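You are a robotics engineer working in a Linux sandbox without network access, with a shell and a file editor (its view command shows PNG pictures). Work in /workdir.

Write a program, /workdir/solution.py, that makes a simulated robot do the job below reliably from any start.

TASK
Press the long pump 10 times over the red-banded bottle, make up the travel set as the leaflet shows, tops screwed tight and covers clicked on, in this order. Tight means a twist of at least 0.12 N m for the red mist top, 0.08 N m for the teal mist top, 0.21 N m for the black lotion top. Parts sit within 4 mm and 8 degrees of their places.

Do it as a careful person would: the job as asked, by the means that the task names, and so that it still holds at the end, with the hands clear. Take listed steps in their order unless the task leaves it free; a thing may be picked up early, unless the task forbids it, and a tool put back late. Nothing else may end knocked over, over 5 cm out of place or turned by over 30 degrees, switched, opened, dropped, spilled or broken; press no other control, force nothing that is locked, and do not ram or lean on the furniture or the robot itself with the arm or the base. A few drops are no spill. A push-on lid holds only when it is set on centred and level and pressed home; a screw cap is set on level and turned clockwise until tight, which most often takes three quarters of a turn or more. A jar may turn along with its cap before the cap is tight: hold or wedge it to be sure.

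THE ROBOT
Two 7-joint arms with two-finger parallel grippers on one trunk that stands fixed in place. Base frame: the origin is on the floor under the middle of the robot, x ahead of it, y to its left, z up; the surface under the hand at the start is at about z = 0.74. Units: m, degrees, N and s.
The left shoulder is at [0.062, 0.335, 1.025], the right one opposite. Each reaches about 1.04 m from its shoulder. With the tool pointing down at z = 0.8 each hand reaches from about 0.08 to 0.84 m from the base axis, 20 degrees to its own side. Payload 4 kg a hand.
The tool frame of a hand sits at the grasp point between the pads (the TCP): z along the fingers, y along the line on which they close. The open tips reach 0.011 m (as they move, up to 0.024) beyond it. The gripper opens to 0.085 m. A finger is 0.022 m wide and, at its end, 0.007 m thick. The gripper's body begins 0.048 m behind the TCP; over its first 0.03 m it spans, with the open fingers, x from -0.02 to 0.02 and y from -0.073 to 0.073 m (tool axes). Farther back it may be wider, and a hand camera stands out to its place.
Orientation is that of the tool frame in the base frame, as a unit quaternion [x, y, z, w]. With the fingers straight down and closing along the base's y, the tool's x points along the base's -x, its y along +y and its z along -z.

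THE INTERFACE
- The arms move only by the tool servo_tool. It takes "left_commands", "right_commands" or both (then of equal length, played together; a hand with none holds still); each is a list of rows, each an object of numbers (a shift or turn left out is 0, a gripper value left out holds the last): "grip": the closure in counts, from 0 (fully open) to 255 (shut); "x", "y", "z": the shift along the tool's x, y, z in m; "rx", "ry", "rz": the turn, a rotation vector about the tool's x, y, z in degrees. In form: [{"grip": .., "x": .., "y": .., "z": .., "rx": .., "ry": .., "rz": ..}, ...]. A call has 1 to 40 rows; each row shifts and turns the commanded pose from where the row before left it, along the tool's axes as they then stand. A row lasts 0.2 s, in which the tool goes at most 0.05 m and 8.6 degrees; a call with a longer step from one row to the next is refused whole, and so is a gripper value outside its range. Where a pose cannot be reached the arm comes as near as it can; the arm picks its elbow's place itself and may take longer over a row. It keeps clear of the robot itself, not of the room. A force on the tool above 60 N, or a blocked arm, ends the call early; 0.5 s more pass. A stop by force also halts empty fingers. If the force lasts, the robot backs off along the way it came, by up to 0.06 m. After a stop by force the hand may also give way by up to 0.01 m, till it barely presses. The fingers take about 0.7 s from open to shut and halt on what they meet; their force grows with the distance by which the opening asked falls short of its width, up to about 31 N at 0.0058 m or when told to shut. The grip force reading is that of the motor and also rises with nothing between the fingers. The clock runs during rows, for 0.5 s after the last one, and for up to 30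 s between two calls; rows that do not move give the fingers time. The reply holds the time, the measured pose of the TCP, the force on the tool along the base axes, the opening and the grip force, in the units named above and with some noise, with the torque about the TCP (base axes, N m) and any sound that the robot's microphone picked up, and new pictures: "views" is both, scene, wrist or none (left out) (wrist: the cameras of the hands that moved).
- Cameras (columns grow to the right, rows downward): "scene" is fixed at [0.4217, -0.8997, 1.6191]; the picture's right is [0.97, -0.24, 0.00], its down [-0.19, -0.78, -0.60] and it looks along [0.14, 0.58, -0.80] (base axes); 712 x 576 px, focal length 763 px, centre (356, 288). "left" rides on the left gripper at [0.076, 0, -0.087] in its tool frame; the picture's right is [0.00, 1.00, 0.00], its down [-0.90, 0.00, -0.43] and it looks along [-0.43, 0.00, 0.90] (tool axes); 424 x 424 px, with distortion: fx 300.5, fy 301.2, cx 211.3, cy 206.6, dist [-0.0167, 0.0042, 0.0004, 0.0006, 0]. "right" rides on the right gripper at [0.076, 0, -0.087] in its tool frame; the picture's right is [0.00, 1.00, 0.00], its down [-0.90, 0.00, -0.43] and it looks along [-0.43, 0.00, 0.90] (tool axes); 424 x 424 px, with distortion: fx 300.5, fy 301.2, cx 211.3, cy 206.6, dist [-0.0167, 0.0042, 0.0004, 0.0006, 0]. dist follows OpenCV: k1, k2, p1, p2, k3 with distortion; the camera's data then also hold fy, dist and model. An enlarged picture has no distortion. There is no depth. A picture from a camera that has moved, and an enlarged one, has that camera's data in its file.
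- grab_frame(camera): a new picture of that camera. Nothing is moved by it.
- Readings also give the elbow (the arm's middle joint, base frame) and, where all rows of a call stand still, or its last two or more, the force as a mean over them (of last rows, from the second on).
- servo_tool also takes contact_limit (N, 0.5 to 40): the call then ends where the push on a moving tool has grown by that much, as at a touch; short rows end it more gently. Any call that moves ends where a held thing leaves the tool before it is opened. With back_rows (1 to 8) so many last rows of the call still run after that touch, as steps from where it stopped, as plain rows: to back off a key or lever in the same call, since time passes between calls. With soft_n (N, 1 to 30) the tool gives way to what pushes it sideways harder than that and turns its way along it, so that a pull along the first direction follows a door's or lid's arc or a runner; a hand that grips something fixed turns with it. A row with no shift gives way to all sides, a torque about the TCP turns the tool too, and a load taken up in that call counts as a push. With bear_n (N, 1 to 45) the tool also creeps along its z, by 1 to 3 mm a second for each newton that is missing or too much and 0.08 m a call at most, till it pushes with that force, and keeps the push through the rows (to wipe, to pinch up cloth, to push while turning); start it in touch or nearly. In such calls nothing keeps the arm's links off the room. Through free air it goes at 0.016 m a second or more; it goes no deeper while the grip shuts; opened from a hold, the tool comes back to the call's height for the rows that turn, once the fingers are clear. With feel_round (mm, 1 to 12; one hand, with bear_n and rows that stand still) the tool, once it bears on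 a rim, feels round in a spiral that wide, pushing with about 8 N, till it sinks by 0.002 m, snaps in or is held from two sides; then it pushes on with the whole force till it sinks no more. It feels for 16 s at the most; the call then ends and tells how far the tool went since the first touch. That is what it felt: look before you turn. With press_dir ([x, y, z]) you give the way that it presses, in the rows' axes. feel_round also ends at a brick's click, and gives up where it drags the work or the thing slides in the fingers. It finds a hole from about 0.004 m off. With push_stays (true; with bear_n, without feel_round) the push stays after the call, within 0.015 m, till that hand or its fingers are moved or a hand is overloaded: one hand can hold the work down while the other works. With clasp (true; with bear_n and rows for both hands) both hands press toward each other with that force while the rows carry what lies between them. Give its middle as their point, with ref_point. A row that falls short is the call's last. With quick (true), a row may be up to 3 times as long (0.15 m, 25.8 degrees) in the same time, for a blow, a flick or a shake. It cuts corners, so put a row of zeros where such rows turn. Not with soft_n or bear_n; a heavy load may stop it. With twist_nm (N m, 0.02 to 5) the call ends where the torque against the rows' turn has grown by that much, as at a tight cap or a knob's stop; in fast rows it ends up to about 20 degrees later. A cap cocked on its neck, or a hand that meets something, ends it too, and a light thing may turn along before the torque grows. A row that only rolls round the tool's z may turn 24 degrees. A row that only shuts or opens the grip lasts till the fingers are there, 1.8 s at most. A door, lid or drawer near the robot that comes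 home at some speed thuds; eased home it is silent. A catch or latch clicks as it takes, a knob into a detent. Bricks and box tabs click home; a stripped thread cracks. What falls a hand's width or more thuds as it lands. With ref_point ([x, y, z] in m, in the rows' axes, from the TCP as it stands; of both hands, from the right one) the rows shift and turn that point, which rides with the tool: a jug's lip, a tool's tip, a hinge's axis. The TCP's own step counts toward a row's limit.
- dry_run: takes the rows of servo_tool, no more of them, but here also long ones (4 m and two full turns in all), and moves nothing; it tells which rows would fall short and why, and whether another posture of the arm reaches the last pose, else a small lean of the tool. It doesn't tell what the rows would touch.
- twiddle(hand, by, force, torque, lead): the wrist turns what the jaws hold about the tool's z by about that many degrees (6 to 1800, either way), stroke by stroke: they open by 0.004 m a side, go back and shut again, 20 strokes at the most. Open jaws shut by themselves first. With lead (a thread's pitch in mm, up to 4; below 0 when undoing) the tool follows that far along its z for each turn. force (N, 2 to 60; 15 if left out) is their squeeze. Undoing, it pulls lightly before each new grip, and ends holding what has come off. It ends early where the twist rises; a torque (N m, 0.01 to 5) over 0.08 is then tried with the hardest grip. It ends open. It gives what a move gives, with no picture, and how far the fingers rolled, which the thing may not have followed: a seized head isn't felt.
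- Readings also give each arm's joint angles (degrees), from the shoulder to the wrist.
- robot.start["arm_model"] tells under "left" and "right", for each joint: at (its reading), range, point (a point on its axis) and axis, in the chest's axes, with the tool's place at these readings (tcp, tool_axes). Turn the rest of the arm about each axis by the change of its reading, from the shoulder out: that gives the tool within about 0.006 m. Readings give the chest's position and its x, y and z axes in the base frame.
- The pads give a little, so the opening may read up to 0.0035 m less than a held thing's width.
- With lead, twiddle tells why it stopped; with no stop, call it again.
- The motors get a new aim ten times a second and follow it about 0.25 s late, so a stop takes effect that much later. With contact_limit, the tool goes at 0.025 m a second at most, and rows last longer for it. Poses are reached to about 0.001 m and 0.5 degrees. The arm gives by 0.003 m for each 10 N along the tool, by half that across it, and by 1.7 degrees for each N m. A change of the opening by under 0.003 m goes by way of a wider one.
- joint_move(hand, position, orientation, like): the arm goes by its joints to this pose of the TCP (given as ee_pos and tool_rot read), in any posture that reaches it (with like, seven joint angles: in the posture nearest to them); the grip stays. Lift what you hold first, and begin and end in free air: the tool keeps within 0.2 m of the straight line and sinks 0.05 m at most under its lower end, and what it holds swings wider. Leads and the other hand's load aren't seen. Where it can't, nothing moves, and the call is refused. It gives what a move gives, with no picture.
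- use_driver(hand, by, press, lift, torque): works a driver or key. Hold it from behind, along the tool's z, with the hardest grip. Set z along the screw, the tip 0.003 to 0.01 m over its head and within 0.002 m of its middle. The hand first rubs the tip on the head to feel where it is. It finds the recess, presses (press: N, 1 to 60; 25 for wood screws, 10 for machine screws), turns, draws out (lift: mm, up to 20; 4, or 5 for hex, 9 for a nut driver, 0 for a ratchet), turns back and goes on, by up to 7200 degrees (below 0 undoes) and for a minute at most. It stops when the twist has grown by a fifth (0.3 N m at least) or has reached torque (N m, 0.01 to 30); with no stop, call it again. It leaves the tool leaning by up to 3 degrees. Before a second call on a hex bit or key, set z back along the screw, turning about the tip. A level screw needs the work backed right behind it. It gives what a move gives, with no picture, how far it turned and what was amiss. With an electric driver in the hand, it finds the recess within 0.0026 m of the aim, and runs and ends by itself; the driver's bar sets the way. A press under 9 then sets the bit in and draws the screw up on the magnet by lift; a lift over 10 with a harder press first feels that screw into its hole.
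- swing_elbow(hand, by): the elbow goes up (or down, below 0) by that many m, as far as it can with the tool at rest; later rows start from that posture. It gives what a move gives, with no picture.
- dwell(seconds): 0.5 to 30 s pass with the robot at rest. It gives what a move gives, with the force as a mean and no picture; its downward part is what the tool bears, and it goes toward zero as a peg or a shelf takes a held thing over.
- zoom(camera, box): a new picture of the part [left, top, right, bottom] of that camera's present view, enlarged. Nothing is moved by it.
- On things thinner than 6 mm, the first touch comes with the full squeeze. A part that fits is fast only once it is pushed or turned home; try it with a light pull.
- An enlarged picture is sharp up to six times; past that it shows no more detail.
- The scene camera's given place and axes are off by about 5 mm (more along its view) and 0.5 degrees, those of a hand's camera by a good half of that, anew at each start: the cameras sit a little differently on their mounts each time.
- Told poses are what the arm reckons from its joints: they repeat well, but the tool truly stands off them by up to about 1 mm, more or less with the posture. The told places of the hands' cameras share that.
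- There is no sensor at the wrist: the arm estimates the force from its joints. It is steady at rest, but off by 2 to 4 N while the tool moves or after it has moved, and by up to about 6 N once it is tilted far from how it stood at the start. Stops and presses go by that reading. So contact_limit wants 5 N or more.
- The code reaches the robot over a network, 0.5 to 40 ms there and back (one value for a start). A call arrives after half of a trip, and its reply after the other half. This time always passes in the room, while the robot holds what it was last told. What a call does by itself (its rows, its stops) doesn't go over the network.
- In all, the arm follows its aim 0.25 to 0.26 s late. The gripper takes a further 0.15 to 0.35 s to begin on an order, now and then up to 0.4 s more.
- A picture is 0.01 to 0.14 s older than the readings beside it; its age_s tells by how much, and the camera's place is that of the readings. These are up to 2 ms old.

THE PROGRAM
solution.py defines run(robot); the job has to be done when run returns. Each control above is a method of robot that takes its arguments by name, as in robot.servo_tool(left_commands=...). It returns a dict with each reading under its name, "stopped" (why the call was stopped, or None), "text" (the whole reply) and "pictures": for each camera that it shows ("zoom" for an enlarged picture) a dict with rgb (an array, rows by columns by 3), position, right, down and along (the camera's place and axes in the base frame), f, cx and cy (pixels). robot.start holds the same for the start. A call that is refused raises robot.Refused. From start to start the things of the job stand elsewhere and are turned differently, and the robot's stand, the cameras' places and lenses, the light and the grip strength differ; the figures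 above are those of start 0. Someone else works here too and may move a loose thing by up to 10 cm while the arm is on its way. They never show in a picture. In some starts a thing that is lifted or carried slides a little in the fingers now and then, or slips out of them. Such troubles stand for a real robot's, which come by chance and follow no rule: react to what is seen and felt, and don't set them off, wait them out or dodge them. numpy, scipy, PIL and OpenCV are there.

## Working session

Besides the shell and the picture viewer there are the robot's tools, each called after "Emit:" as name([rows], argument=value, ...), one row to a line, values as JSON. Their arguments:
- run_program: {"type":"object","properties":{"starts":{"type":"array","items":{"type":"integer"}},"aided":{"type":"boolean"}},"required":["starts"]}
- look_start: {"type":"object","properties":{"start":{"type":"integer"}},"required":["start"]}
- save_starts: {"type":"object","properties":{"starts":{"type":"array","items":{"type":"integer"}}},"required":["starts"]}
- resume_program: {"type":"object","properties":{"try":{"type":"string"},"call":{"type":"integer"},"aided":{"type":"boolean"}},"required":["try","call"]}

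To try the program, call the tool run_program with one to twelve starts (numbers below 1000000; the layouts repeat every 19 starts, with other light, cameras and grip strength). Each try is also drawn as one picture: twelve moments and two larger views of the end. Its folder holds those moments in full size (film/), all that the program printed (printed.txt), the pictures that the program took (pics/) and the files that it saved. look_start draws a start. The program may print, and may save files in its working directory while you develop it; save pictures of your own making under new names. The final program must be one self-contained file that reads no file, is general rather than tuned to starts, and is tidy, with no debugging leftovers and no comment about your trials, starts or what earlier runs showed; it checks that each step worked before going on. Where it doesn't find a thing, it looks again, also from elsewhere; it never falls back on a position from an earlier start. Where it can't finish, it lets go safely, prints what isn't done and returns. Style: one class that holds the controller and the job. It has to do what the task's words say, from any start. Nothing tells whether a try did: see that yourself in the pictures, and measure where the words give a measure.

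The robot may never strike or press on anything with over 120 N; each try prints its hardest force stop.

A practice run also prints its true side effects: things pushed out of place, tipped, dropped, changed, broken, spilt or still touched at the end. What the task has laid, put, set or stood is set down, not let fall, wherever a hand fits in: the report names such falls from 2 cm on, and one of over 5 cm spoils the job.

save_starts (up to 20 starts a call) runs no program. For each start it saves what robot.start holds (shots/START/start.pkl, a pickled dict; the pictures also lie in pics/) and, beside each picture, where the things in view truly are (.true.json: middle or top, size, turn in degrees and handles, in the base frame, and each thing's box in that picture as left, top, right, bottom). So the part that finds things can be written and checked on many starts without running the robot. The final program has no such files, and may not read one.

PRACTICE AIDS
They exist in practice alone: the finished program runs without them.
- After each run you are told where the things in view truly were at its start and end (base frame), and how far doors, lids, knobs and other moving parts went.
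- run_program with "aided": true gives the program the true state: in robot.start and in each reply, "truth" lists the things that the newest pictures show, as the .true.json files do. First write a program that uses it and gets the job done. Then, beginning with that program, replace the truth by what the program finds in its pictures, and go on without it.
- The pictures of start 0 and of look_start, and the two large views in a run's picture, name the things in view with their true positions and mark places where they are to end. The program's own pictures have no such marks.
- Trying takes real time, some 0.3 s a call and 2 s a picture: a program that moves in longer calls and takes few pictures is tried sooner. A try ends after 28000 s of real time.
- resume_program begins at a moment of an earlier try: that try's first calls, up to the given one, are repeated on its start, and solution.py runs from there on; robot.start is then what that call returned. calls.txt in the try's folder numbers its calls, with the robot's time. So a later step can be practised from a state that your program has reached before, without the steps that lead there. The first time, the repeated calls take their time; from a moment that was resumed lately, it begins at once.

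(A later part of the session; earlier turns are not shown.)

```bash
cd /workdir && sed -n 300,356p runs/035_start89/log.txt | cut -c1-230; echo ======; awk '/^== 7/{f=1} /^== 8/{exit} f{print}' runs/035_start61/log.txt | grep "turned\|pulled\|!!!\|==\|IN HAND\|lower\|felt\| ~ " | cut -c1-220
```

```text
    released red top err [0.6 0.6] tilt 1 z [0.752, 0.847]/0.8244 yaw -27.0/-89 (age 0)
  #244 372.3 l1  [ 0.3148 -0.4578  0.7958] y112.2 p-79.9 F [2.6, 3.2, -1.5] Tz -0.58 g 0.0389 j [70, 74, -7, 83, -6, -58, 9]  
  #245 373.6 l4  [ 0.2946 -0.4086  0.8064] y112.1 p-79.9 F [2.6, 1.7, -1.6] Tz -0.34 g 0.0389 j [70, 71, -8, 96, -6, -67, 9]  
   cpu 1.4
== 8 the teal top  call 245 clock 373.6
  #247 377.1 r13  [ 0.6668 -0.2539  0.9204] y229.9 p10.3 F [-1.7, -1.2, 0.5] Tz 0.02 g 0.0356 j [26, 59, 49, 46, -32, 93, 57]  
  #248 377.8 r1 views=wrist [ 0.6666 -0.2538  0.9205] y229.9 p9.9 F [-2.2, -1.5, -0.1] Tz -0.04 g 0.0356 j [26, 58, 49, 46, -32, 93, 57]  
    spot True fit 0.92 teal top err [0.4 0.6] tilt 0 z [0.747, 0.84]/0.8186 yaw -169.0/-169 (age 0)
  #250 378.5 r1  [ 0.6622 -0.2556  0.9052] y230.5 p10.2 F [-1.5, -1.6, 0.6] Tz -0.21 g 0.0356 j [26, 59, 48, 48, -31, 91, 58]  
    TAKE teal top None [  0.6564  -0.264    0.8464 230.      10.    ]
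  #251 381.4 r12 conta=7 [ 0.6566 -0.2648  0.8453] y229.9 p9.9 F [-1.7, -1.2, 0.3] Tz 0.07 g 0.0356 j [28, 61, 48, 57, -33, 82, 60]  
  #252 382.1 r1  [ 0.6562 -0.264   0.8467] y229.9 p9.9 F [-0.5, -2.3, 0.5] Tz -0.07 g 0.0356 j [28, 61, 48, 57, -33, 82, 60]  
  #253 383.2 r1  [ 0.6563 -0.264   0.8467] y229.9 p9.8 F [-0.1, -2.3, 0.3] Tz -0.32 g 0.0229 j [28, 61, 48, 57, -33, 82, 60]  
  #254 383.9 r1 views=wrist [ 0.6563 -0.2641  0.8467] y229.9 p9.8 F [-0.3, -2.4, 0.1] Tz -0.32 g 0.0229 j [28, 61, 48, 57, -33, 82, 60]  
  #255 385.7 r6  [ 0.6567 -0.2637  0.9323] y229.8 p10.3 F [-0.5, -0.6, -0.2] Tz 0.08 g 0.0 j [26, 57, 50, 48, -31, 93, 58]  
      ~ IN HAND teal mist top [ 7.4  0.5 65.4] [0.651, -0.271, 0.814] yaw -158.0 tilt 54
   cpu 0.4
!!! the teal top: the teal top slipped out of the fingers
== 8 the teal top  call 255 clock 385.7
  #257 390.9 r23  [ 0.6069 -0.3166  0.9448] y46.6 p20.1 F [1.7, -1.7, 0.1] Tz -0.04 g 0.0851 j [34, 48, 77, 92, -68, 82, -80]  
  #258 391.6 r1 views=wrist [ 0.607  -0.3163  0.9449] y46.8 p20.0 F [1.1, -2.3, 0.4] Tz -0.01 g 0.0851 j [34, 48, 77, 92, -68, 82, -80]  
  #260 393.6 r7  [ 0.6588 -0.3055  0.9548] y96.7 p9.9 F [-0.2, -1.9, -0.6] Tz -0.24 g 0.0851 j [22, 55, 66, 58, -57, 97, -55]  
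  #261 394.3 r1 views=wrist [ 0.6587 -0.3054  0.9549] y96.5 p10.0 F [-0.5, -1.8, -0.5] Tz -0.2 g 0.0851 j [22, 55, 66, 58, -57, 97, -55]  
  #263 396.9 r10  [ 0.6314 -0.2607  0.9572] y166.7 p-10.2 F [0.0, -0.7, 0.5] Tz -0.06 g 0.0851 j [42, 45, 64, 79, -42, 70, 9]  
  #264 397.6 r1 views=wrist [ 0.6313 -0.261   0.9574] y166.5 p-10.1 F [-0.1, 0.0, 0.8] Tz -0.09 g 0.0851 j [42, 45, 64, 79, -42, 70, 9]  
    lying 3 fit 0.24 [ 0.6666 -0.2511  0.8217 45.1597 56.739 ] err [  5.5   9.8 -14. ] tilt 54 age 0
    spot False fit 0.36 teal top err [3.2 4.6] tilt 54 z [0.775, 0.853]/0.8186 yaw -158.0/-169 (age 0)
  #266 406.7 r24  [ 0.3603 -0.6017  1.0581] y340.1 p10.2 F [0.2, -1.7, 0.8] Tz -0.04 g 0.0851 j [13, 45, 112, 99, -51, 97, -102]  
  #267 407.4 r1 views=wrist [ 0.3606 -0.6014  1.0582] y340.3 p10.2 F [0.0, -1.2, 1.2] Tz 0.0 g 0.0851 j [13, 45, 112, 99, -51, 97, -102]  
  #269 409.4 r7  [ 0.5604 -0.5202  1.0391] y359.8 p24.7 F [1.3, -1.9, -0.3] Tz 0.09 g 0.0851 j [23, 50, 102, 95, -73, 91, -103]  
  #270 410.1 r1 views=wrist [ 0.5601 -0.5201  1.0396] y359.9 p25.0 F [2.1, -2.6, 0.2] Tz 0.12 g 0.0851 j [23, 50, 102, 95, -73, 91, -103]  
  #272 411.5 r4  [ 0.5406 -0.4009  1.0301] y9.9 p30.0 F [0.6, -0.4, 1.6] Tz 0.04 g 0.0851 j [43, 48, 110, 110, -74, 87, -95]  
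  #273 412.2 r1 views=wrist [ 0.5407 -0.4007  1.03  ] y9.8 p29.9 F [1.7, -1.1, 2.1] Tz 0.06 g 0.0851 j [43, 48, 110, 110, -74, 88, -95]  
  #275 414.4 r8  [ 0.4798 -0.2599  1.0602] y70.0 p20.4 F [-0.3, -2.2, -1.0] Tz -0.16 g 0.0851 j [53, 36, 97, 97, -54, 98, -64]  
  #276 415.1 r1 views=wrist [ 0.4798 -0.2598  1.0603] y69.9 p20.4 F [-0.1, -1.9, 0.1] Tz -0.09 g 0.0851 j [53, 36, 97, 97, -54, 98, -64]  
  #278 416.6 r4  [ 0.56   -0.3609  1.0503] y70.4 p24.6 F [-1.3, -3.2, -0.8] Tz -0.1 g 0.0851 j [22, 40, 77, 80, -60, 102, -59]  
  #279 417.3 r1 views=wrist [ 0.5599 -0.3604  1.0503] y70.4 p24.5 F [-1.2, -2.9, -0.8] Tz -0.21 g 0.0851 j [22, 40, 77, 81, -60, 102, -59]  
  #281 418.6 r3  [ 0.4996 -0.4393  1.0498] y89.7 p25.2 F [-1.5, -1.9, -0.6] Tz -0.17 g 0.0851 j [6, 37, 64, 77, -48, 106, -36]  
  #282 419.3 r1 views=wrist [ 0.4997 -0.4391  1.0497] y89.8 p25.1 F [-1.4, -1.5, -0.6] Tz -0.1 g 0.0851 j [6, 37, 64, 77, -48, 106, -36]  
  #284 422.7 r14  [ 0.5401 -0.5     1.0794] y175.3 p15.1 F [-1.5, -1.6, -1.5] Tz -0.19 g 0.0851 j [-4, 43, 40, 44, -19, 113, 28]  
  #285 423.4 r1 views=wrist [ 0.5399 -0.5     1.0794] y175.0 p14.8 F [-1.9, -1.9, -1.8] Tz -0.33 g 0.0851 j [-3, 43, 40, 44, -19, 113, 27]  
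  #287 424.8 r4  [ 0.5605 -0.3603  1.0805] y189.9 p15.1 F [-1.6, -2.0, -0.3] Tz -0.17 g 0.0851 j [12, 41, 38, 46, -17, 112, 26]  
  #288 425.4 r1 views=wrist [ 0.5607 -0.3601  1.0802] y189.8 p15.1 F [-1.0, -1.8, -0.6] Tz 0.01 g 0.0851 j [12, 41, 38, 46, -18, 112, 26]  
  #290 428.2 r11  [ 0.4389 -0.0601  1.0513] y270.2 p-0.1 F [-1.7, -2.8, -0.6] Tz -0.16 g 0.0851 j [47, 22, 17, 79, -6, 80, 61]  
  #291 428.9 r1 views=wrist [ 0.4391 -0.0604  1.0511] y270.0 p-0.2 F [-1.2, -3.4, -1.2] Tz -0.18 g 0.0851 j [47, 22, 17, 79, -7, 80, 61]  
  #293 432.4 r11  [ 0.5614 -0.4788  1.0702] y270.1 p20.0 F [-0.5, -0.9, 1.6] Tz 0.04 g 0.0851 j [12, 28, 29, 71, 6, 80, 103]  
  #294 433.9 r1 views=wrist [ 0.561  -0.4803  1.0698] y270.1 p20.0 F [-0.5, -0.5, 0.3] Tz 0.0 g 0.0851 j [11, 28, 29, 71, 6, 80, 103]  
  #296 435.3 r4  [ 0.6802 -0.419   1.0398] y285.0 p25.1 F [0.1, -2.5, 1.9] Tz 0.02 g 0.0851 j [15, 42, 26, 54, 7, 79, 108]  
  #297 436.0 r1 views=wrist [ 0.6802 -0.419   1.0398] y284.9 p25.0 F [-0.7, -1.1, 2.3] Tz 0.01 g 0.0851 j [15, 42, 26, 54, 7, 78, 108]  
    lying 14 fit 0.37 [ 0.6715 -0.2464  0.8189 53.49   45.8662] err [  9.7  10.  -13.8] tilt 54 age 0
    spot False fit 0.70 teal top err [3.2 4.6] tilt 54 z [0.775, 0.853]/0.8186 yaw -158.0/-169 (age 0)
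   cpu 45.2
!!! the teal top: the teal top is not to be found
    unwind
  #298 466.9 r2  [ 0.6796 -0.4192  1.1002] y284.9 p25.1 F [-0.4, 0.3, 1.5] Tz 0.14 g 0.0851 j [13, 41, 25, 43, 7, 89, 111]  
  #299 480.4 joint_move0  [ 0.4296 -0.5     1.1403] y0.1 p0.2 F [-0.5, -1.5, -1.8] Tz -0.03 g 0.0851 j [8, 14, 45, 76, -10, 93, -144]  
== 8 the teal top  call 299 clock 480.4
======
== 7 the red top  call 175 clock 270.7
    lower left 0.0015 red top err [-1.1 -1.1] tilt 0 z [0.764, 0.857]/0.8323 yaw 171.0/172 (age 0)
    turned 180 creep 0.20 Fz 3.3->6.3 |  => rel 160 top -9.0 bot -169.0 dz 19.0 tilt 0
      ~ red mist top [0.649, -0.337, 0.81] -> [0.649, -0.332, 0.81] yaw -8.0 tilt 12
    turned 180 creep -2.20 Fz 0.1->-0.2 |  => rel -23 top 168.0 bot -169.0 dz 16.0 tilt 0
      ~ red mist top [0.647, -0.338, 0.808] -> [0.649, -0.335, 0.804] yaw -179.0 tilt 0
    turned 165 creep -1.50 Fz 2.3->2.6 |  => rel -175 top 16.0 bot -169.0 dz 11.0 tilt 0
      ~ red-banded bottle [0.649, -0.335, 0.792] -> [0.65, -0.336, 0.802] yaw -169.0 tilt 1
    pulled 0.50 grip 39.9 39.6
    turned 30 creep -0.40 Fz -10.3->-10.5 | rel -175 top 16.0 bot -169.0 dz 12.0 tilt 1 => rel 155 top -14.0 bot -169.0 dz 11.0 tilt 1
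      ~ red-banded bottle [0.65, -0.336, 0.803] -> [0.65, -0.334, 0.792] yaw -169.0 tilt 0
      ~ red-banded bottle [0.649, -0.335, 0.792] -> [0.65, -0.336, 0.802] yaw -169.0 tilt 1
    pulled 0.30 grip 39.6 39.5
    turned 30 creep -0.30 Fz -11.6->-11.0 | rel 155 top -14.0 bot -169.0 dz 11.0 tilt 1 => rel 125 top -44.0 bot -169.0 dz 10.0 tilt 1
      ~ red-banded bottle [0.65, -0.336, 0.804] -> [0.65, -0.334, 0.792] yaw -169.0 tilt 0
      ~ red-banded bottle [0.649, -0.335, 0.792] -> [0.65, -0.337, 0.803] yaw -169.0 tilt 1
    pulled 0.20 grip 40.4 39.8
    turned 30 creep -0.30 Fz -11.2->-10.9 | rel 125 top -44.0 bot -169.0 dz 10.0 tilt 1 => rel 95 top -74.0 bot -169.0 dz 11.0 tilt 0
      ~ red-banded bottle [0.65, -0.336, 0.803] -> [0.65, -0.334, 0.792] yaw -169.0 tilt 0
      ~ red-banded bottle [0.649, -0.335, 0.792] -> [0.65, -0.336, 0.803] yaw -169.0 tilt 0
    pulled 0.00 grip 39.8 40.2
    turned 30 creep 0.20 Fz -11.1->-11.3 | rel 95 top -74.0 bot -169.0 dz 10.0 tilt 0 => rel 65 top -104.0 bot -169.0 dz 10.0 tilt 1
      ~ red-banded bottle [0.65, -0.336, 0.804] -> [0.65, -0.334, 0.792] yaw -169.0 tilt 0
      ~ red-banded bottle [0.649, -0.335, 0.792] -> [0.649, -0.337, 0.803] yaw -169.0 tilt 0
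    pulled 0.50 grip 40.0 39.9
    turned 30 creep -0.30 Fz -10.4->-11.1 | rel 65 top -104.0 bot -169.0 dz 10.0 tilt 0 => rel 34 top -135.0 bot -169.0 dz 10.0 tilt 1
      ~ red-banded bottle [0.65, -0.336, 0.803] -> [0.649, -0.334, 0.792] yaw -169.0 tilt 0
      ~ red-banded bottle [0.649, -0.335, 0.792] -> [0.649, -0.336, 0.802] yaw -169.0 tilt 0
    pulled 0.60 grip 40.2 39.6
    turned 30 creep -0.50 Fz -10.9->-10.9 | rel 34 top -135.0 bot -169.0 dz 10.0 tilt 0 => rel 4 top -165.0 bot -169.0 dz 10.0 tilt 0
      ~ red-banded bottle [0.65, -0.336, 0.803] -> [0.65, -0.334, 0.792] yaw -169.0 tilt 0
      ~ red-banded bottle [0.649, -0.335, 0.792] -> [0.649, -0.337, 0.802] yaw -169.0 tilt 0
    pulled 0.20 grip 40.1 39.8
    turned 30 creep -0.20 Fz -10.9->-11.4 | rel 4 top -165.0 bot -169.0 dz 10.0 tilt 0 => rel -26 top 165.0 bot -169.0 dz 10.0 tilt 0
      ~ red-banded bottle [0.65, -0.336, 0.803] -> [0.65, -0.334, 0.792] yaw -169.0 tilt 0
      ~ red-banded bottle [0.649, -0.335, 0.792] -> [0.65, -0.336, 0.803] yaw -169.0 tilt 0
    pulled 0.20 grip 39.5 39.3
    turned 30 creep -0.30 Fz -11.7->-11.5 | rel -26 top 165.0 bot -169.0 dz 9.0 tilt 0 => rel -56 top 135.0 bot -169.0 dz 9.0 tilt 1
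      ~ red-banded bottle [0.65, -0.336, 0.804] -> [0.649, -0.334, 0.792] yaw -169.0 tilt 0
      ~ red-banded bottle [0.649, -0.335, 0.792] -> [0.65, -0.336, 0.803] yaw -169.0 tilt 0
    pulled 0.10 grip 38.8 40.2
    turned 30 creep -0.30 Fz -11.3->-12.0 | rel -56 top 135.0 bot -169.0 dz 9.0 tilt 0 => rel -85 top 106.0 bot -169.0 dz 8.0 tilt 0
      ~ red-banded bottle [0.65, -0.336, 0.804] -> [0.65, -0.334, 0.792] yaw -169.0 tilt 0
      ~ red-banded bottle [0.649, -0.335, 0.792] -> [0.649, -0.336, 0.802] yaw -169.0 tilt 0
    pulled 0.00 grip 40.0 39.4
    turned 30 creep -0.50 Fz -10.8->-9.6 | rel -85 top 106.0 bot -169.0 dz 9.0 tilt 0 => rel -116 top 75.0 bot -169.0 dz 8.0 tilt 0
      ~ red-banded bottle [0.65, -0.336, 0.803] -> [0.649, -0.334, 0.792] yaw -169.0 tilt 0
      ~ red-banded bottle [0.649, -0.335, 0.792] -> [0.65, -0.336, 0.803] yaw -169.0 tilt 0
    pulled 0.00 grip 40.0 39.2
    turned 30 creep -0.10 Fz -12.1->-10.9 | rel -116 top 75.0 bot -169.0 dz 8.0 tilt 0 => rel -146 top 45.0 bot -169.0 dz 8.0 tilt 1
      ~ red-banded bottle [0.65, -0.336, 0.803] -> [0.649, -0.334, 0.792] yaw -169.0 tilt 0
      ~ red-banded bottle [0.649, -0.335, 0.792] -> [0.649, -0.336, 0.802] yaw -169.0 tilt 0
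    pulled 0.40 grip 40.0 39.4
    turned 30 creep -0.20 Fz -10.3->-12.1 | rel -146 top 45.0 bot -169.0 dz 9.0 tilt 0 => rel -175 top 16.0 bot -169.0 dz 8.0 tilt 0
      ~ red-banded bottle [0.65, -0.336, 0.803] -> [0.649, -0.334, 0.792] yaw -169.0 tilt 0
!!! the red top: the red top does not get tight
== 7 the red top  call 360 clock 518.3
      ~ red-banded bottle [0.647, -0.336, 0.792] -> [0.648, -0.338, 0.802] yaw -169.0 tilt 0
    pulled 0.30 grip 40.3 40.6
    turned 30 creep 1.30 Fz -12.5->-11.2 | rel -176 top 15.0 bot -169.0 dz 8.0 tilt 0 => rel 170 top -14.0 bot 176.0 dz 8.0 tilt 0
      ~ red-banded bottle [0.648, -0.336, 0.803] -> [0.647, -0.334, 0.792] yaw 176.0 tilt 1
```

```bash
cd /workdir && cat src/a_head.py
```

```text
"""Fill the red-banded bottle and make up the travel set.

The right hand does the work and its camera does all the looking.  The left hand holds each
bottle while its top is screwed on.  A pose is (x, y, z, yaw, pitch): at yaw 0 and pitch 0 the
fingers point down with the camera on the robot's side; pitch leans them away from the camera.
"""
import contextlib
import itertools
from functools import partial

import cv2
import numpy as np
from scipy import ndimage
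from scipy.optimize import least_squares
from scipy.spatial.distance import cdist
from scipy.spatial.transform import Rotation

TABLE = 0.74
SHOULDER = {'left': np.array([0.062, 0.335, 1.025]), 'right': np.array([0.062, -0.335, 1.025])}
CAMERA, CAMERA_AXIS = np.array([0.076, 0, -0.087]), np.array([-0.429, 0, 0.903])    # in the tool's frame
SURVEY = [(0.36, -0.60, 1.06, -20, 10), (0.56, -0.52, 1.04, 0, 25), (0.54, -0.40, 1.03, 10, 30),
          (0.48, -0.26, 1.06, 70, 20), (0.56, -0.36, 1.05, 70, 25), (0.50, -0.44, 1.05, 90, 25),
          (0.54, -0.50, 1.08, 175, 15), (0.56, -0.36, 1.08, 190, 15), (0.44, -0.06, 1.05, 270, 0),
          (0.56, -0.48, 1.07, 270, 20), (0.68, -0.42, 1.04, 285, 25)]
LEFT_PARK = (0.40, 0.40, 1.15)
# Where each hand starts its work, and the arm's joint angles there.
READY = {'left': np.array([0.43, 0.02, 0.99, 90, -80]), 'right': np.array([0.43, -0.50, 1.14, 0, 0])}
POSTURE = {'left': [20, 48, 22, 124, 84, -95, -11], 'right': [7, 16, 45, 76, -11, 92, -143]}
YAWS = np.arange(-40.0, 390, 10)
PITCHES = (0, 10, -10, 20, -20, 30, -30, 40, -40, 50)
STROKE = (290, 200, 110)                # the right hand's yaws on a top, from the left hand's heading
MAP_ORIGIN, MAP_SIZE, MAP_STEP = np.array([0.10, -1.00]), np.array([1.00, 1.30]), 0.005
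WORK_MIDDLE, WORK_HALF = np.array([0.58, -0.42]), np.array([0.34, 0.46])

COLOURS = ('red', 'teal', 'black')
THINGS = ['pump', 'red bottle', 'teal bottle', 'black bottle', 'jar', 'red cover', 'teal cover',
          'red top', 'teal top', 'black top', 'caddy']
HOLES = {'red': -0.075, 'teal': -0.027, 'black': 0.021, 'jar': 0.073}   # along the caddy
CADDY_TOP = 0.030
BOTTLE_TALL, COVER_TALL = 0.091, 0.028
NECK_SLIDE = 0.031                      # how far a bottle has slid once the fingers shut on its neck
RACK_TOP = 0.080
PUMP_TALL, PUMP_STROKE, SPOUT_REACH, PUMP_PRESSES = 0.208, 0.020, 0.062, 10
TUBE_LONG = 0.073
THREAD_PITCH, THREAD_TURN = 0.003, 540
TRIAL_PULL, TRIAL_TURN = 0.016, 30      # how far a top is pulled up and turned to feel whether it is tight
LEFT_GAP = 0.038                        # the left hand's opening between the bottles
TOP_SET = 0.0847                        # a top's collar over its bottle's foot, before it is screwed down
# The height of each kind of thing's foot over the table, once it is in the set.
SEATS = {'bottle': 0.006, 'jar': 0.006, 'top': 0.0858, 'cover': 0.0991}

# How each kind of thing is gripped: its width, the room beside each finger, how far the finger
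# tips reach past its axis, and the height over its foot that the fingers stay above.
GRIPS = {'bottle': (0.031, 0.008, 0.016, 0.047), 'top': (0.023, 0.006, 0.006, 0.002),
         'cover': (0.0185, 0.009, 0.009, 0.010), 'jar': (0.042, 0.008, 0.008, 0.028),
         'caddy': (0.068, 0.008, 0.012, 0.007), 'tube': (0.003, 0.005, 0.006, 0.002),
         'neck': (0.021, 0.013, 0.016, 0.078), 'ends': (0.043, 0.008, 0.008, 0.002)}
# The ways in which a fallen thing may rest, flat or propped up: the height of its foot, and its slope.
RESTS = {'top': [(0.0115, 0), (0.025, 18), (0.039, 30), (0.056, 48), (0.07, 70)],
         'cover': [(0.0092, 0)], 'jar': [(0.021, 0)]}
# Where it may then be gripped, in order of choice: the part, how far from the foot, and the turn from its axis.
HANDLES = {'top': [('top', 0.0075, 0), ('tube', -0.028, 0), ('tube', -0.042, 0), ('tube', -0.056, 0)],
           'cover': [('cover', 0.019, 0)], 'jar': [('jar', 0.026, 0), ('ends', 0.0215, 90)]}
# How far each kind of thing can slide down in the fingers and still be held.
SLIDES = {'bottle': 0.042, 'top': 0.038, 'cover': 0.018, 'jar': 0.016}
LIFTS = {'bottle': 0.015, 'top': TUBE_LONG + 0.012, 'cover': 0.02, 'jar': 0.02, 'caddy': 0.015}
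# The least likeness at which a kind of thing counts as seen.
SURE = {'bottle': 0.18, 'top': 0.35, 'cover': 0.5, 'jar': 0.35, 'pump': 0.22, 'caddy': 0.3,
        'mark': 0.18, 'spout': 0.2, 'lotion spout': 0.5, 'racked spout': 0.25,
        'lying red top': 0.4, 'lying teal top': 0.4, 'lying black top': 0.3,
        'lying red cover': 0.6, 'lying teal cover': 0.6, 'lying jar': 0.42}
# Upright parts of each kind: (middle along it, half length, half width, rounding, low, high).
PARTS = {'bottle': [(0, 0, 0, 0.0157, 0, 0.076), (0, 0, 0, 0.0105, 0.076, BOTTLE_TALL)],
         'top': [(0, 0, 0, 0.0115, 0, 0.015), (0, 0, 0, 0.008, 0.015, 0.039), (0, 0, 0, 0.002, -TUBE_LONG, 0)],
         'spout': [(0.012, 0.009, 0, 0.006, 0.027, 0.036)],
         'cover': [(0, 0, 0, 0.0095, 0, COVER_TALL)], 'jar': [(0, 0, 0, 0.021, 0, 0.043)],
         'caddy': [(0, 0.1075, 0.034, 0, 0, CADDY_TOP)], 'rack': [(0, 0.035, 0.075, 0, 0, RACK_TOP - 0.002)],
         'pump': [(0, 0, 0, 0.037, 0, 0.140), (0, 0, 0, 0.017, 0.140, 0.170), (0, 0, 0, 0.013, 0.170, PUMP_TALL),
                  (0.032, 0.030, 0, 0.008, 0.190, PUMP_TALL)],
         'leaflet': [(0.1 + 0.5 * low, 0.1, 0.22, 0, low, low + 0.02) for low in np.arange(0, 0.27, 0.02)]}

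# Colours are (red over green, green over blue, brightness) as logarithms, less those of the table.
# A tint gives the weights by which it stands out at an edge, then its lower and upper bounds.
TINTS = {'red': [(3, 0, 0), (0.35, -9, -9), (9, 0.4, 9)],
         'teal': [(-3, 0, 0), (-9, -0.65, -9), (-0.42, 0.05, 9)],
         'black': [(0, 0, -1.7), (-0.3, -9, -9), (0.2, 9, -0.6)],
         'grey': [(-4, -4, 0), (-0.4, -0.65, -9), (-0.06, -0.15, 9)],
         'light': [(0, 0, 4), (-9, -9, -9), (9, 9, 9)],
         'shade': [(0, 0, -2.5), (-9, -9, -9), (9, 9, 9)]}


def arc(tint, radius, height, first, last, count, inward=(-1, 0), alone=True):
    """Outline points on a level ring; angles count from the side that faces the camera.

    inward is the step in (radius, height) onto the tinted side; alone says that the tint
    does not go on beyond the edge.
    """
    return [[radius, height, angle, *inward, alone, *np.ravel(TINTS[tint])]
            for angle in np.linspace(first, last, count)]


def flanks(tint, radius, low, high, count):
    """Outline points on the two sides of an upright cylinder."""
    return [row for height in np.linspace(low, high, count)
            for row in arc(tint, radius, height, -90, 90, 2)]


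def outlines():
    """The outline of each thing, with heights counted from the face that it stands on."""
    shapes = {
        'jar': arc('grey', 0.0205, 0.043, 95, 265, 14) + arc('grey', 0.021, 0.0405, -65, 65, 8, alone=False)
        + arc('grey', 0.021, 0.0, -50, 50, 4, (0, 1)),
        'lying jar': flanks('grey', 0.021, 0.003, 0.028, 6) + arc('grey', 0.021, 0, -60, 60, 5, (0, 1), alone=False)
        + arc('grey', 0.021, 0.043, -25, 25, 3, (0, -1), alone=False),
        'pump': arc('black', 0.0162, 0.144, -80, 80, 10) + flanks('black', 0.0162, 0.146, 0.157, 3)
        + arc('black', 0.013, PUMP_TALL, 110, 250, 8),
        'hole': arc('shade', 0.0164, CADDY_TOP, -170, 170, 20, alone=False),
        'big hole': arc('shade', 0.0219, CADDY_TOP, 60, 300, 16, alone=False)
        + arc('light', 0.0219, SEATS['jar'], 130, 230, 8, alone=False),
        'collar': [row for side in (-1, 1) for row in arc('black', 0.0113, 0.001, 50 * side, 90 * side, 4)
                   + arc('black', 0.0113, 0.014, 90 * side, 130 * side, 4)] + arc('black', 0.0113, 0.014, 160, 200, 3),
        'neck': arc('light', 0.0105, 0.0787, -90, 90, 14, alone=False)
        + arc('light', 0.0093, 0.0797, -90, 90, 14, (1, 0), alone=False),
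    }
    for tint in COLOURS:
        shapes[tint + ' bottle'] = (arc(tint, 0.0156, 0.0360, -60, 60, 10, (0, 1))
                                    + arc(tint, 0.0156, 0.0538, -60, 60, 10, (0, -1))
                                    + flanks(tint, 0.0156, 0.042, 0.048, 2) + shapes['neck'][::3])
        shapes[tint + ' top'] = arc(tint, 0.0111, 0.001, -80, 80, 10) + flanks(tint, 0.0111, 0.003, 0.012, 3)
        shapes[f'lying {tint} top'] = (flanks(tint, 0.0113, 0.003, 0.012, 4) + arc(tint, 0.0113, 0, -60, 60, 4, (0, 1))
                                       + arc(tint, 0.0113, 0.015, -80, 80, 2, (0, -1), alone=False))
    shapes['black top'] += arc('black', 0.0075, 0.035, 120, 240, 5)
    shapes['lying black top'] += (flanks('black', 0.0033, 0.0225, 0.025, 2) + flanks('black', 0.0058, 0.0175, 0.0175, 1)
                                  + arc('black', 0.004, 0.0365, -90, 90, 2, (0, -1))
                                  + flanks('grey', 0.0038, -0.008, -0.003, 2) + flanks('grey', 0.0017, -0.06, -0.02, 4))
    for tint in COLOURS[:2]:
        shapes[tint + ' top'] += arc(tint, 0.0059, 0.0388, 90, 270, 8)
        shapes[f'lying {tint} top'] += flanks(tint, 0.0061, 0.031, 0.036, 3) + flanks('grey', 0.0017, -0.068, -0.02, 6)
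        shapes[tint + ' cover'] = arc(tint, 0.0087, COVER_TALL, -171, 171, 20)
        shapes[f'lying {tint} cover'] = (flanks(tint, 0.008, 0.002, 0.026, 7)
                                         + arc(tint, 0.009, 0, -30, 30, 2, (0, 1), alone=False)
                                         + arc(tint, 0.009, COVER_TALL, -30, 30, 2, (0, -1), alone=False))
    return {name: np.array(rows, float) for name, rows in shapes.items()}


def heading(degrees):
    """The level unit vector of an azimuth."""
    angle = np.radians(degrees)
    return np.stack([np.cos(angle), np.sin(angle)], -1)


def pointing(degrees, slope):
    """The unit vector of an azimuth that rises by a slope."""
    level, rise = np.moveaxis(heading(slope), -1, 0)
    return np.concatenate([heading(degrees) * level[..., None], rise[..., None]], -1)


def azimuth(vector):
    return np.degrees(np.arctan2(vector[..., 1], vector[..., 0]))


def wrap(degrees):
    return (degrees + 180) % 360 - 180


def grid(centre, half, step):
    """A grid of places about a centre, as rows x columns x 2."""
    half = np.broadcast_to(half, 2)
    axes = [c + step * np.arange(-round(h / step), round(h / step) + 1) for c, h in zip(centre, half)]
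    return np.dstack(np.meshgrid(*axes, indexing='ij'))


def project(view, points):
    """Pixels of points in a picture; points behind the camera land far outside it."""
    seen = (points - view['place']) @ (view['lens'] @ view['axes']).T
    return (seen[..., :2] / np.maximum(seen[..., 2:], 1e-4)).astype(np.float32)


def cast(view, pixels, height):
    """Where the rays through pixels meet a level plane."""
    rays = np.c_[pixels, np.ones(len(pixels))] @ np.linalg.inv(view['lens']).T @ view['axes']
    return view['place'] + rays * (height - view['place'][2]) / rays[:, 2:]


def sample(image, pixels):
    """The image's values at an array of pixels."""
    flat = np.clip(pixels.reshape(-1, 2), -1, 1000)
    padded = np.resize(flat, (-(-len(flat) // 1024), 1024, 2))
    values = cv2.remap(image, padded, None, cv2.INTER_LINEAR, borderMode=cv2.BORDER_REPLICATE)
    return values.reshape(-1, *image.shape[2:])[:len(flat)].reshape(pixels.shape[:-1] + image.shape[2:])


def warmth(view, places, height, weights=(2, 2, 1)):
    """How wood-coloured and light a picture is at places on a level plane."""
    points = np.concatenate([places, np.full_like(places[..., :1], height)], -1)
    return sample(view['image'], project(view, points)) @ weights


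def in_sight(view, pixels):
    """Which pixels lie in the picture and clear of the fingers."""
    aside, row = np.abs(pixels[..., 0] - view['lens'][0, 2]), pixels[..., 1]
    between = aside < 2100 * view['gap'] / 2 + 5
    return (aside < 205) & (row > 4) & (row < np.where(between, 390, 230 + 200 * view['gap']))


def kind_of(name):
    return name.split()[-1]


def attitude(poses):
    """The tool's rotation at one pose or many."""
    angles = np.asarray(poses, float)[..., 3:5] * [1, -1]
    return Rotation.from_euler('ZY', angles, degrees=True) * Rotation.from_quat([0, 1, 0, 0])


def shifted(poses, level=(0, 0), up=0.0, back=0.0):
    """Poses moved by a level step, upward, and back along the fingers."""
    poses = np.array(poses, float)
    poses[..., :3] += attitude(poses).apply([0, 0, -back]) + [0, 0, up]
    poses[..., :2] += level
    return poses


def densify(path, step, turn):
    """The poses along a path of straight legs, at most a step and a turn apart."""
    legs = [np.array(path[:1], float)]
    for start, end in zip(path, path[1:]):
        change = np.subtract(end, start)
        count = max(np.linalg.norm(change[:3]) / step, np.hypot(*change[3:]) / turn, 1)
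        legs.append(np.linspace(start, end, int(np.ceil(count)) + 1)[1:])
    return np.vstack(legs)


def best_first(poses, costs):
    """The poses that will do, in the order of their costs."""
    order = np.argsort(costs)
    return np.asarray(poses)[order[np.isfinite(costs[order])]]


def finger_tip(gap):
    """How far the finger tips reach beyond the TCP at an opening."""
    return np.sqrt(0.0575 ** 2 - (gap / 2 - 0.0057) ** 2) - 0.033


def hand_balls(gap):
    """The hand at an opening, as balls (x, y, z, radius) in the tool's frame."""
    half, tip = gap / 2, finger_tip(gap)
    swing = 0.68 - 9.4 * gap
    knuckle = np.array([0.0306 + 0.0317 * np.cos(swing), -0.083 + 0.0317 * np.sin(swing)])
    joint = np.array([half + 0.0255, tip - 0.0505])
    finger = [(0.0075, half + 0.0035, tip - 0.0035, 0.0035), (0.0075, half + 0.0035, tip - 0.013, 0.0035),
              (0.006, half + 0.006, tip - 0.026, 0.006), (0.006, half + 0.015, tip - 0.039, 0.007),
              (0.006, *joint, 0.007), (0.005, *(joint + knuckle) / 2, 0.008), (0.005, *knuckle, 0.008),
              (0.013, half / 2 + 0.011, tip / 2 - 0.06, 0.007)]
    balls = [(a * x, b * y, z, radius) for x, y, z, radius in finger for a in (-1, 1) for b in (-1, 1)]
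    balls += [(0, y, -0.068, 0.02) for y in (-0.02, 0, 0.02)]
    balls += [(0, 0, -0.105, 0.04), (0, 0, -0.14, 0.044), (0, 0, -0.19, 0.048), (0, 0, -0.25, 0.048),
              (0, 0, -0.31, 0.06), (0.076, 0, -0.098, 0.026), (0.055, 0, -0.125, 0.026),
              (0.068, -0.025, -0.165, 0.03), (0.068, 0.025, -0.165, 0.03), (-0.05, 0, -0.105, 0.022)]
    return np.array(balls)


def open_gap(name):
    width, spare = GRIPS[kind_of(name)][:2]
    return width + 2 * spare


def gripping(name, place, base, yaw, pitch):
    """The poses in which the fingers grip a thing that stands at a place."""
    width, _, past, floor = GRIPS[kind_of(name)]
    lean = np.radians(pitch)
    height = base + floor + 0.011 * np.abs(np.sin(lean)) + past * np.cos(lean)
    poses = np.stack(np.broadcast_arrays(place[..., 0], place[..., 1], height, yaw, pitch), -1)
    return shifted(poses, back=finger_tip(width) - past)


def righting(thing, yaw):
    """The change of pitch by which a hand at a yaw stands a thing upright."""
    return (90 - thing.get('slope', 90)) * np.cos(np.radians(thing['yaw'] - yaw))


def parts_of(name):
    return PARTS[kind_of(name)] + (PARTS['spout'] if name == 'black top' else [])


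def skin_of(name, yaw):
    """Points on a thing's surface, from the middle of its foot."""
    points = []
    for middle, long, wide, rounding, low, high in parts_of(name):
        for along, side in itertools.product(np.unique(np.linspace(-long, long, 9)), {-wide, wide}):
            ring = ((middle + along) * heading(yaw) + side * heading(yaw + 90)
                    + np.unique(rounding * heading(np.arange(0, 360, 60)), axis=0))
            points += [(*place, height) for place in ring for height in np.linspace(low, high, 3)]
    return np.array(points)
```

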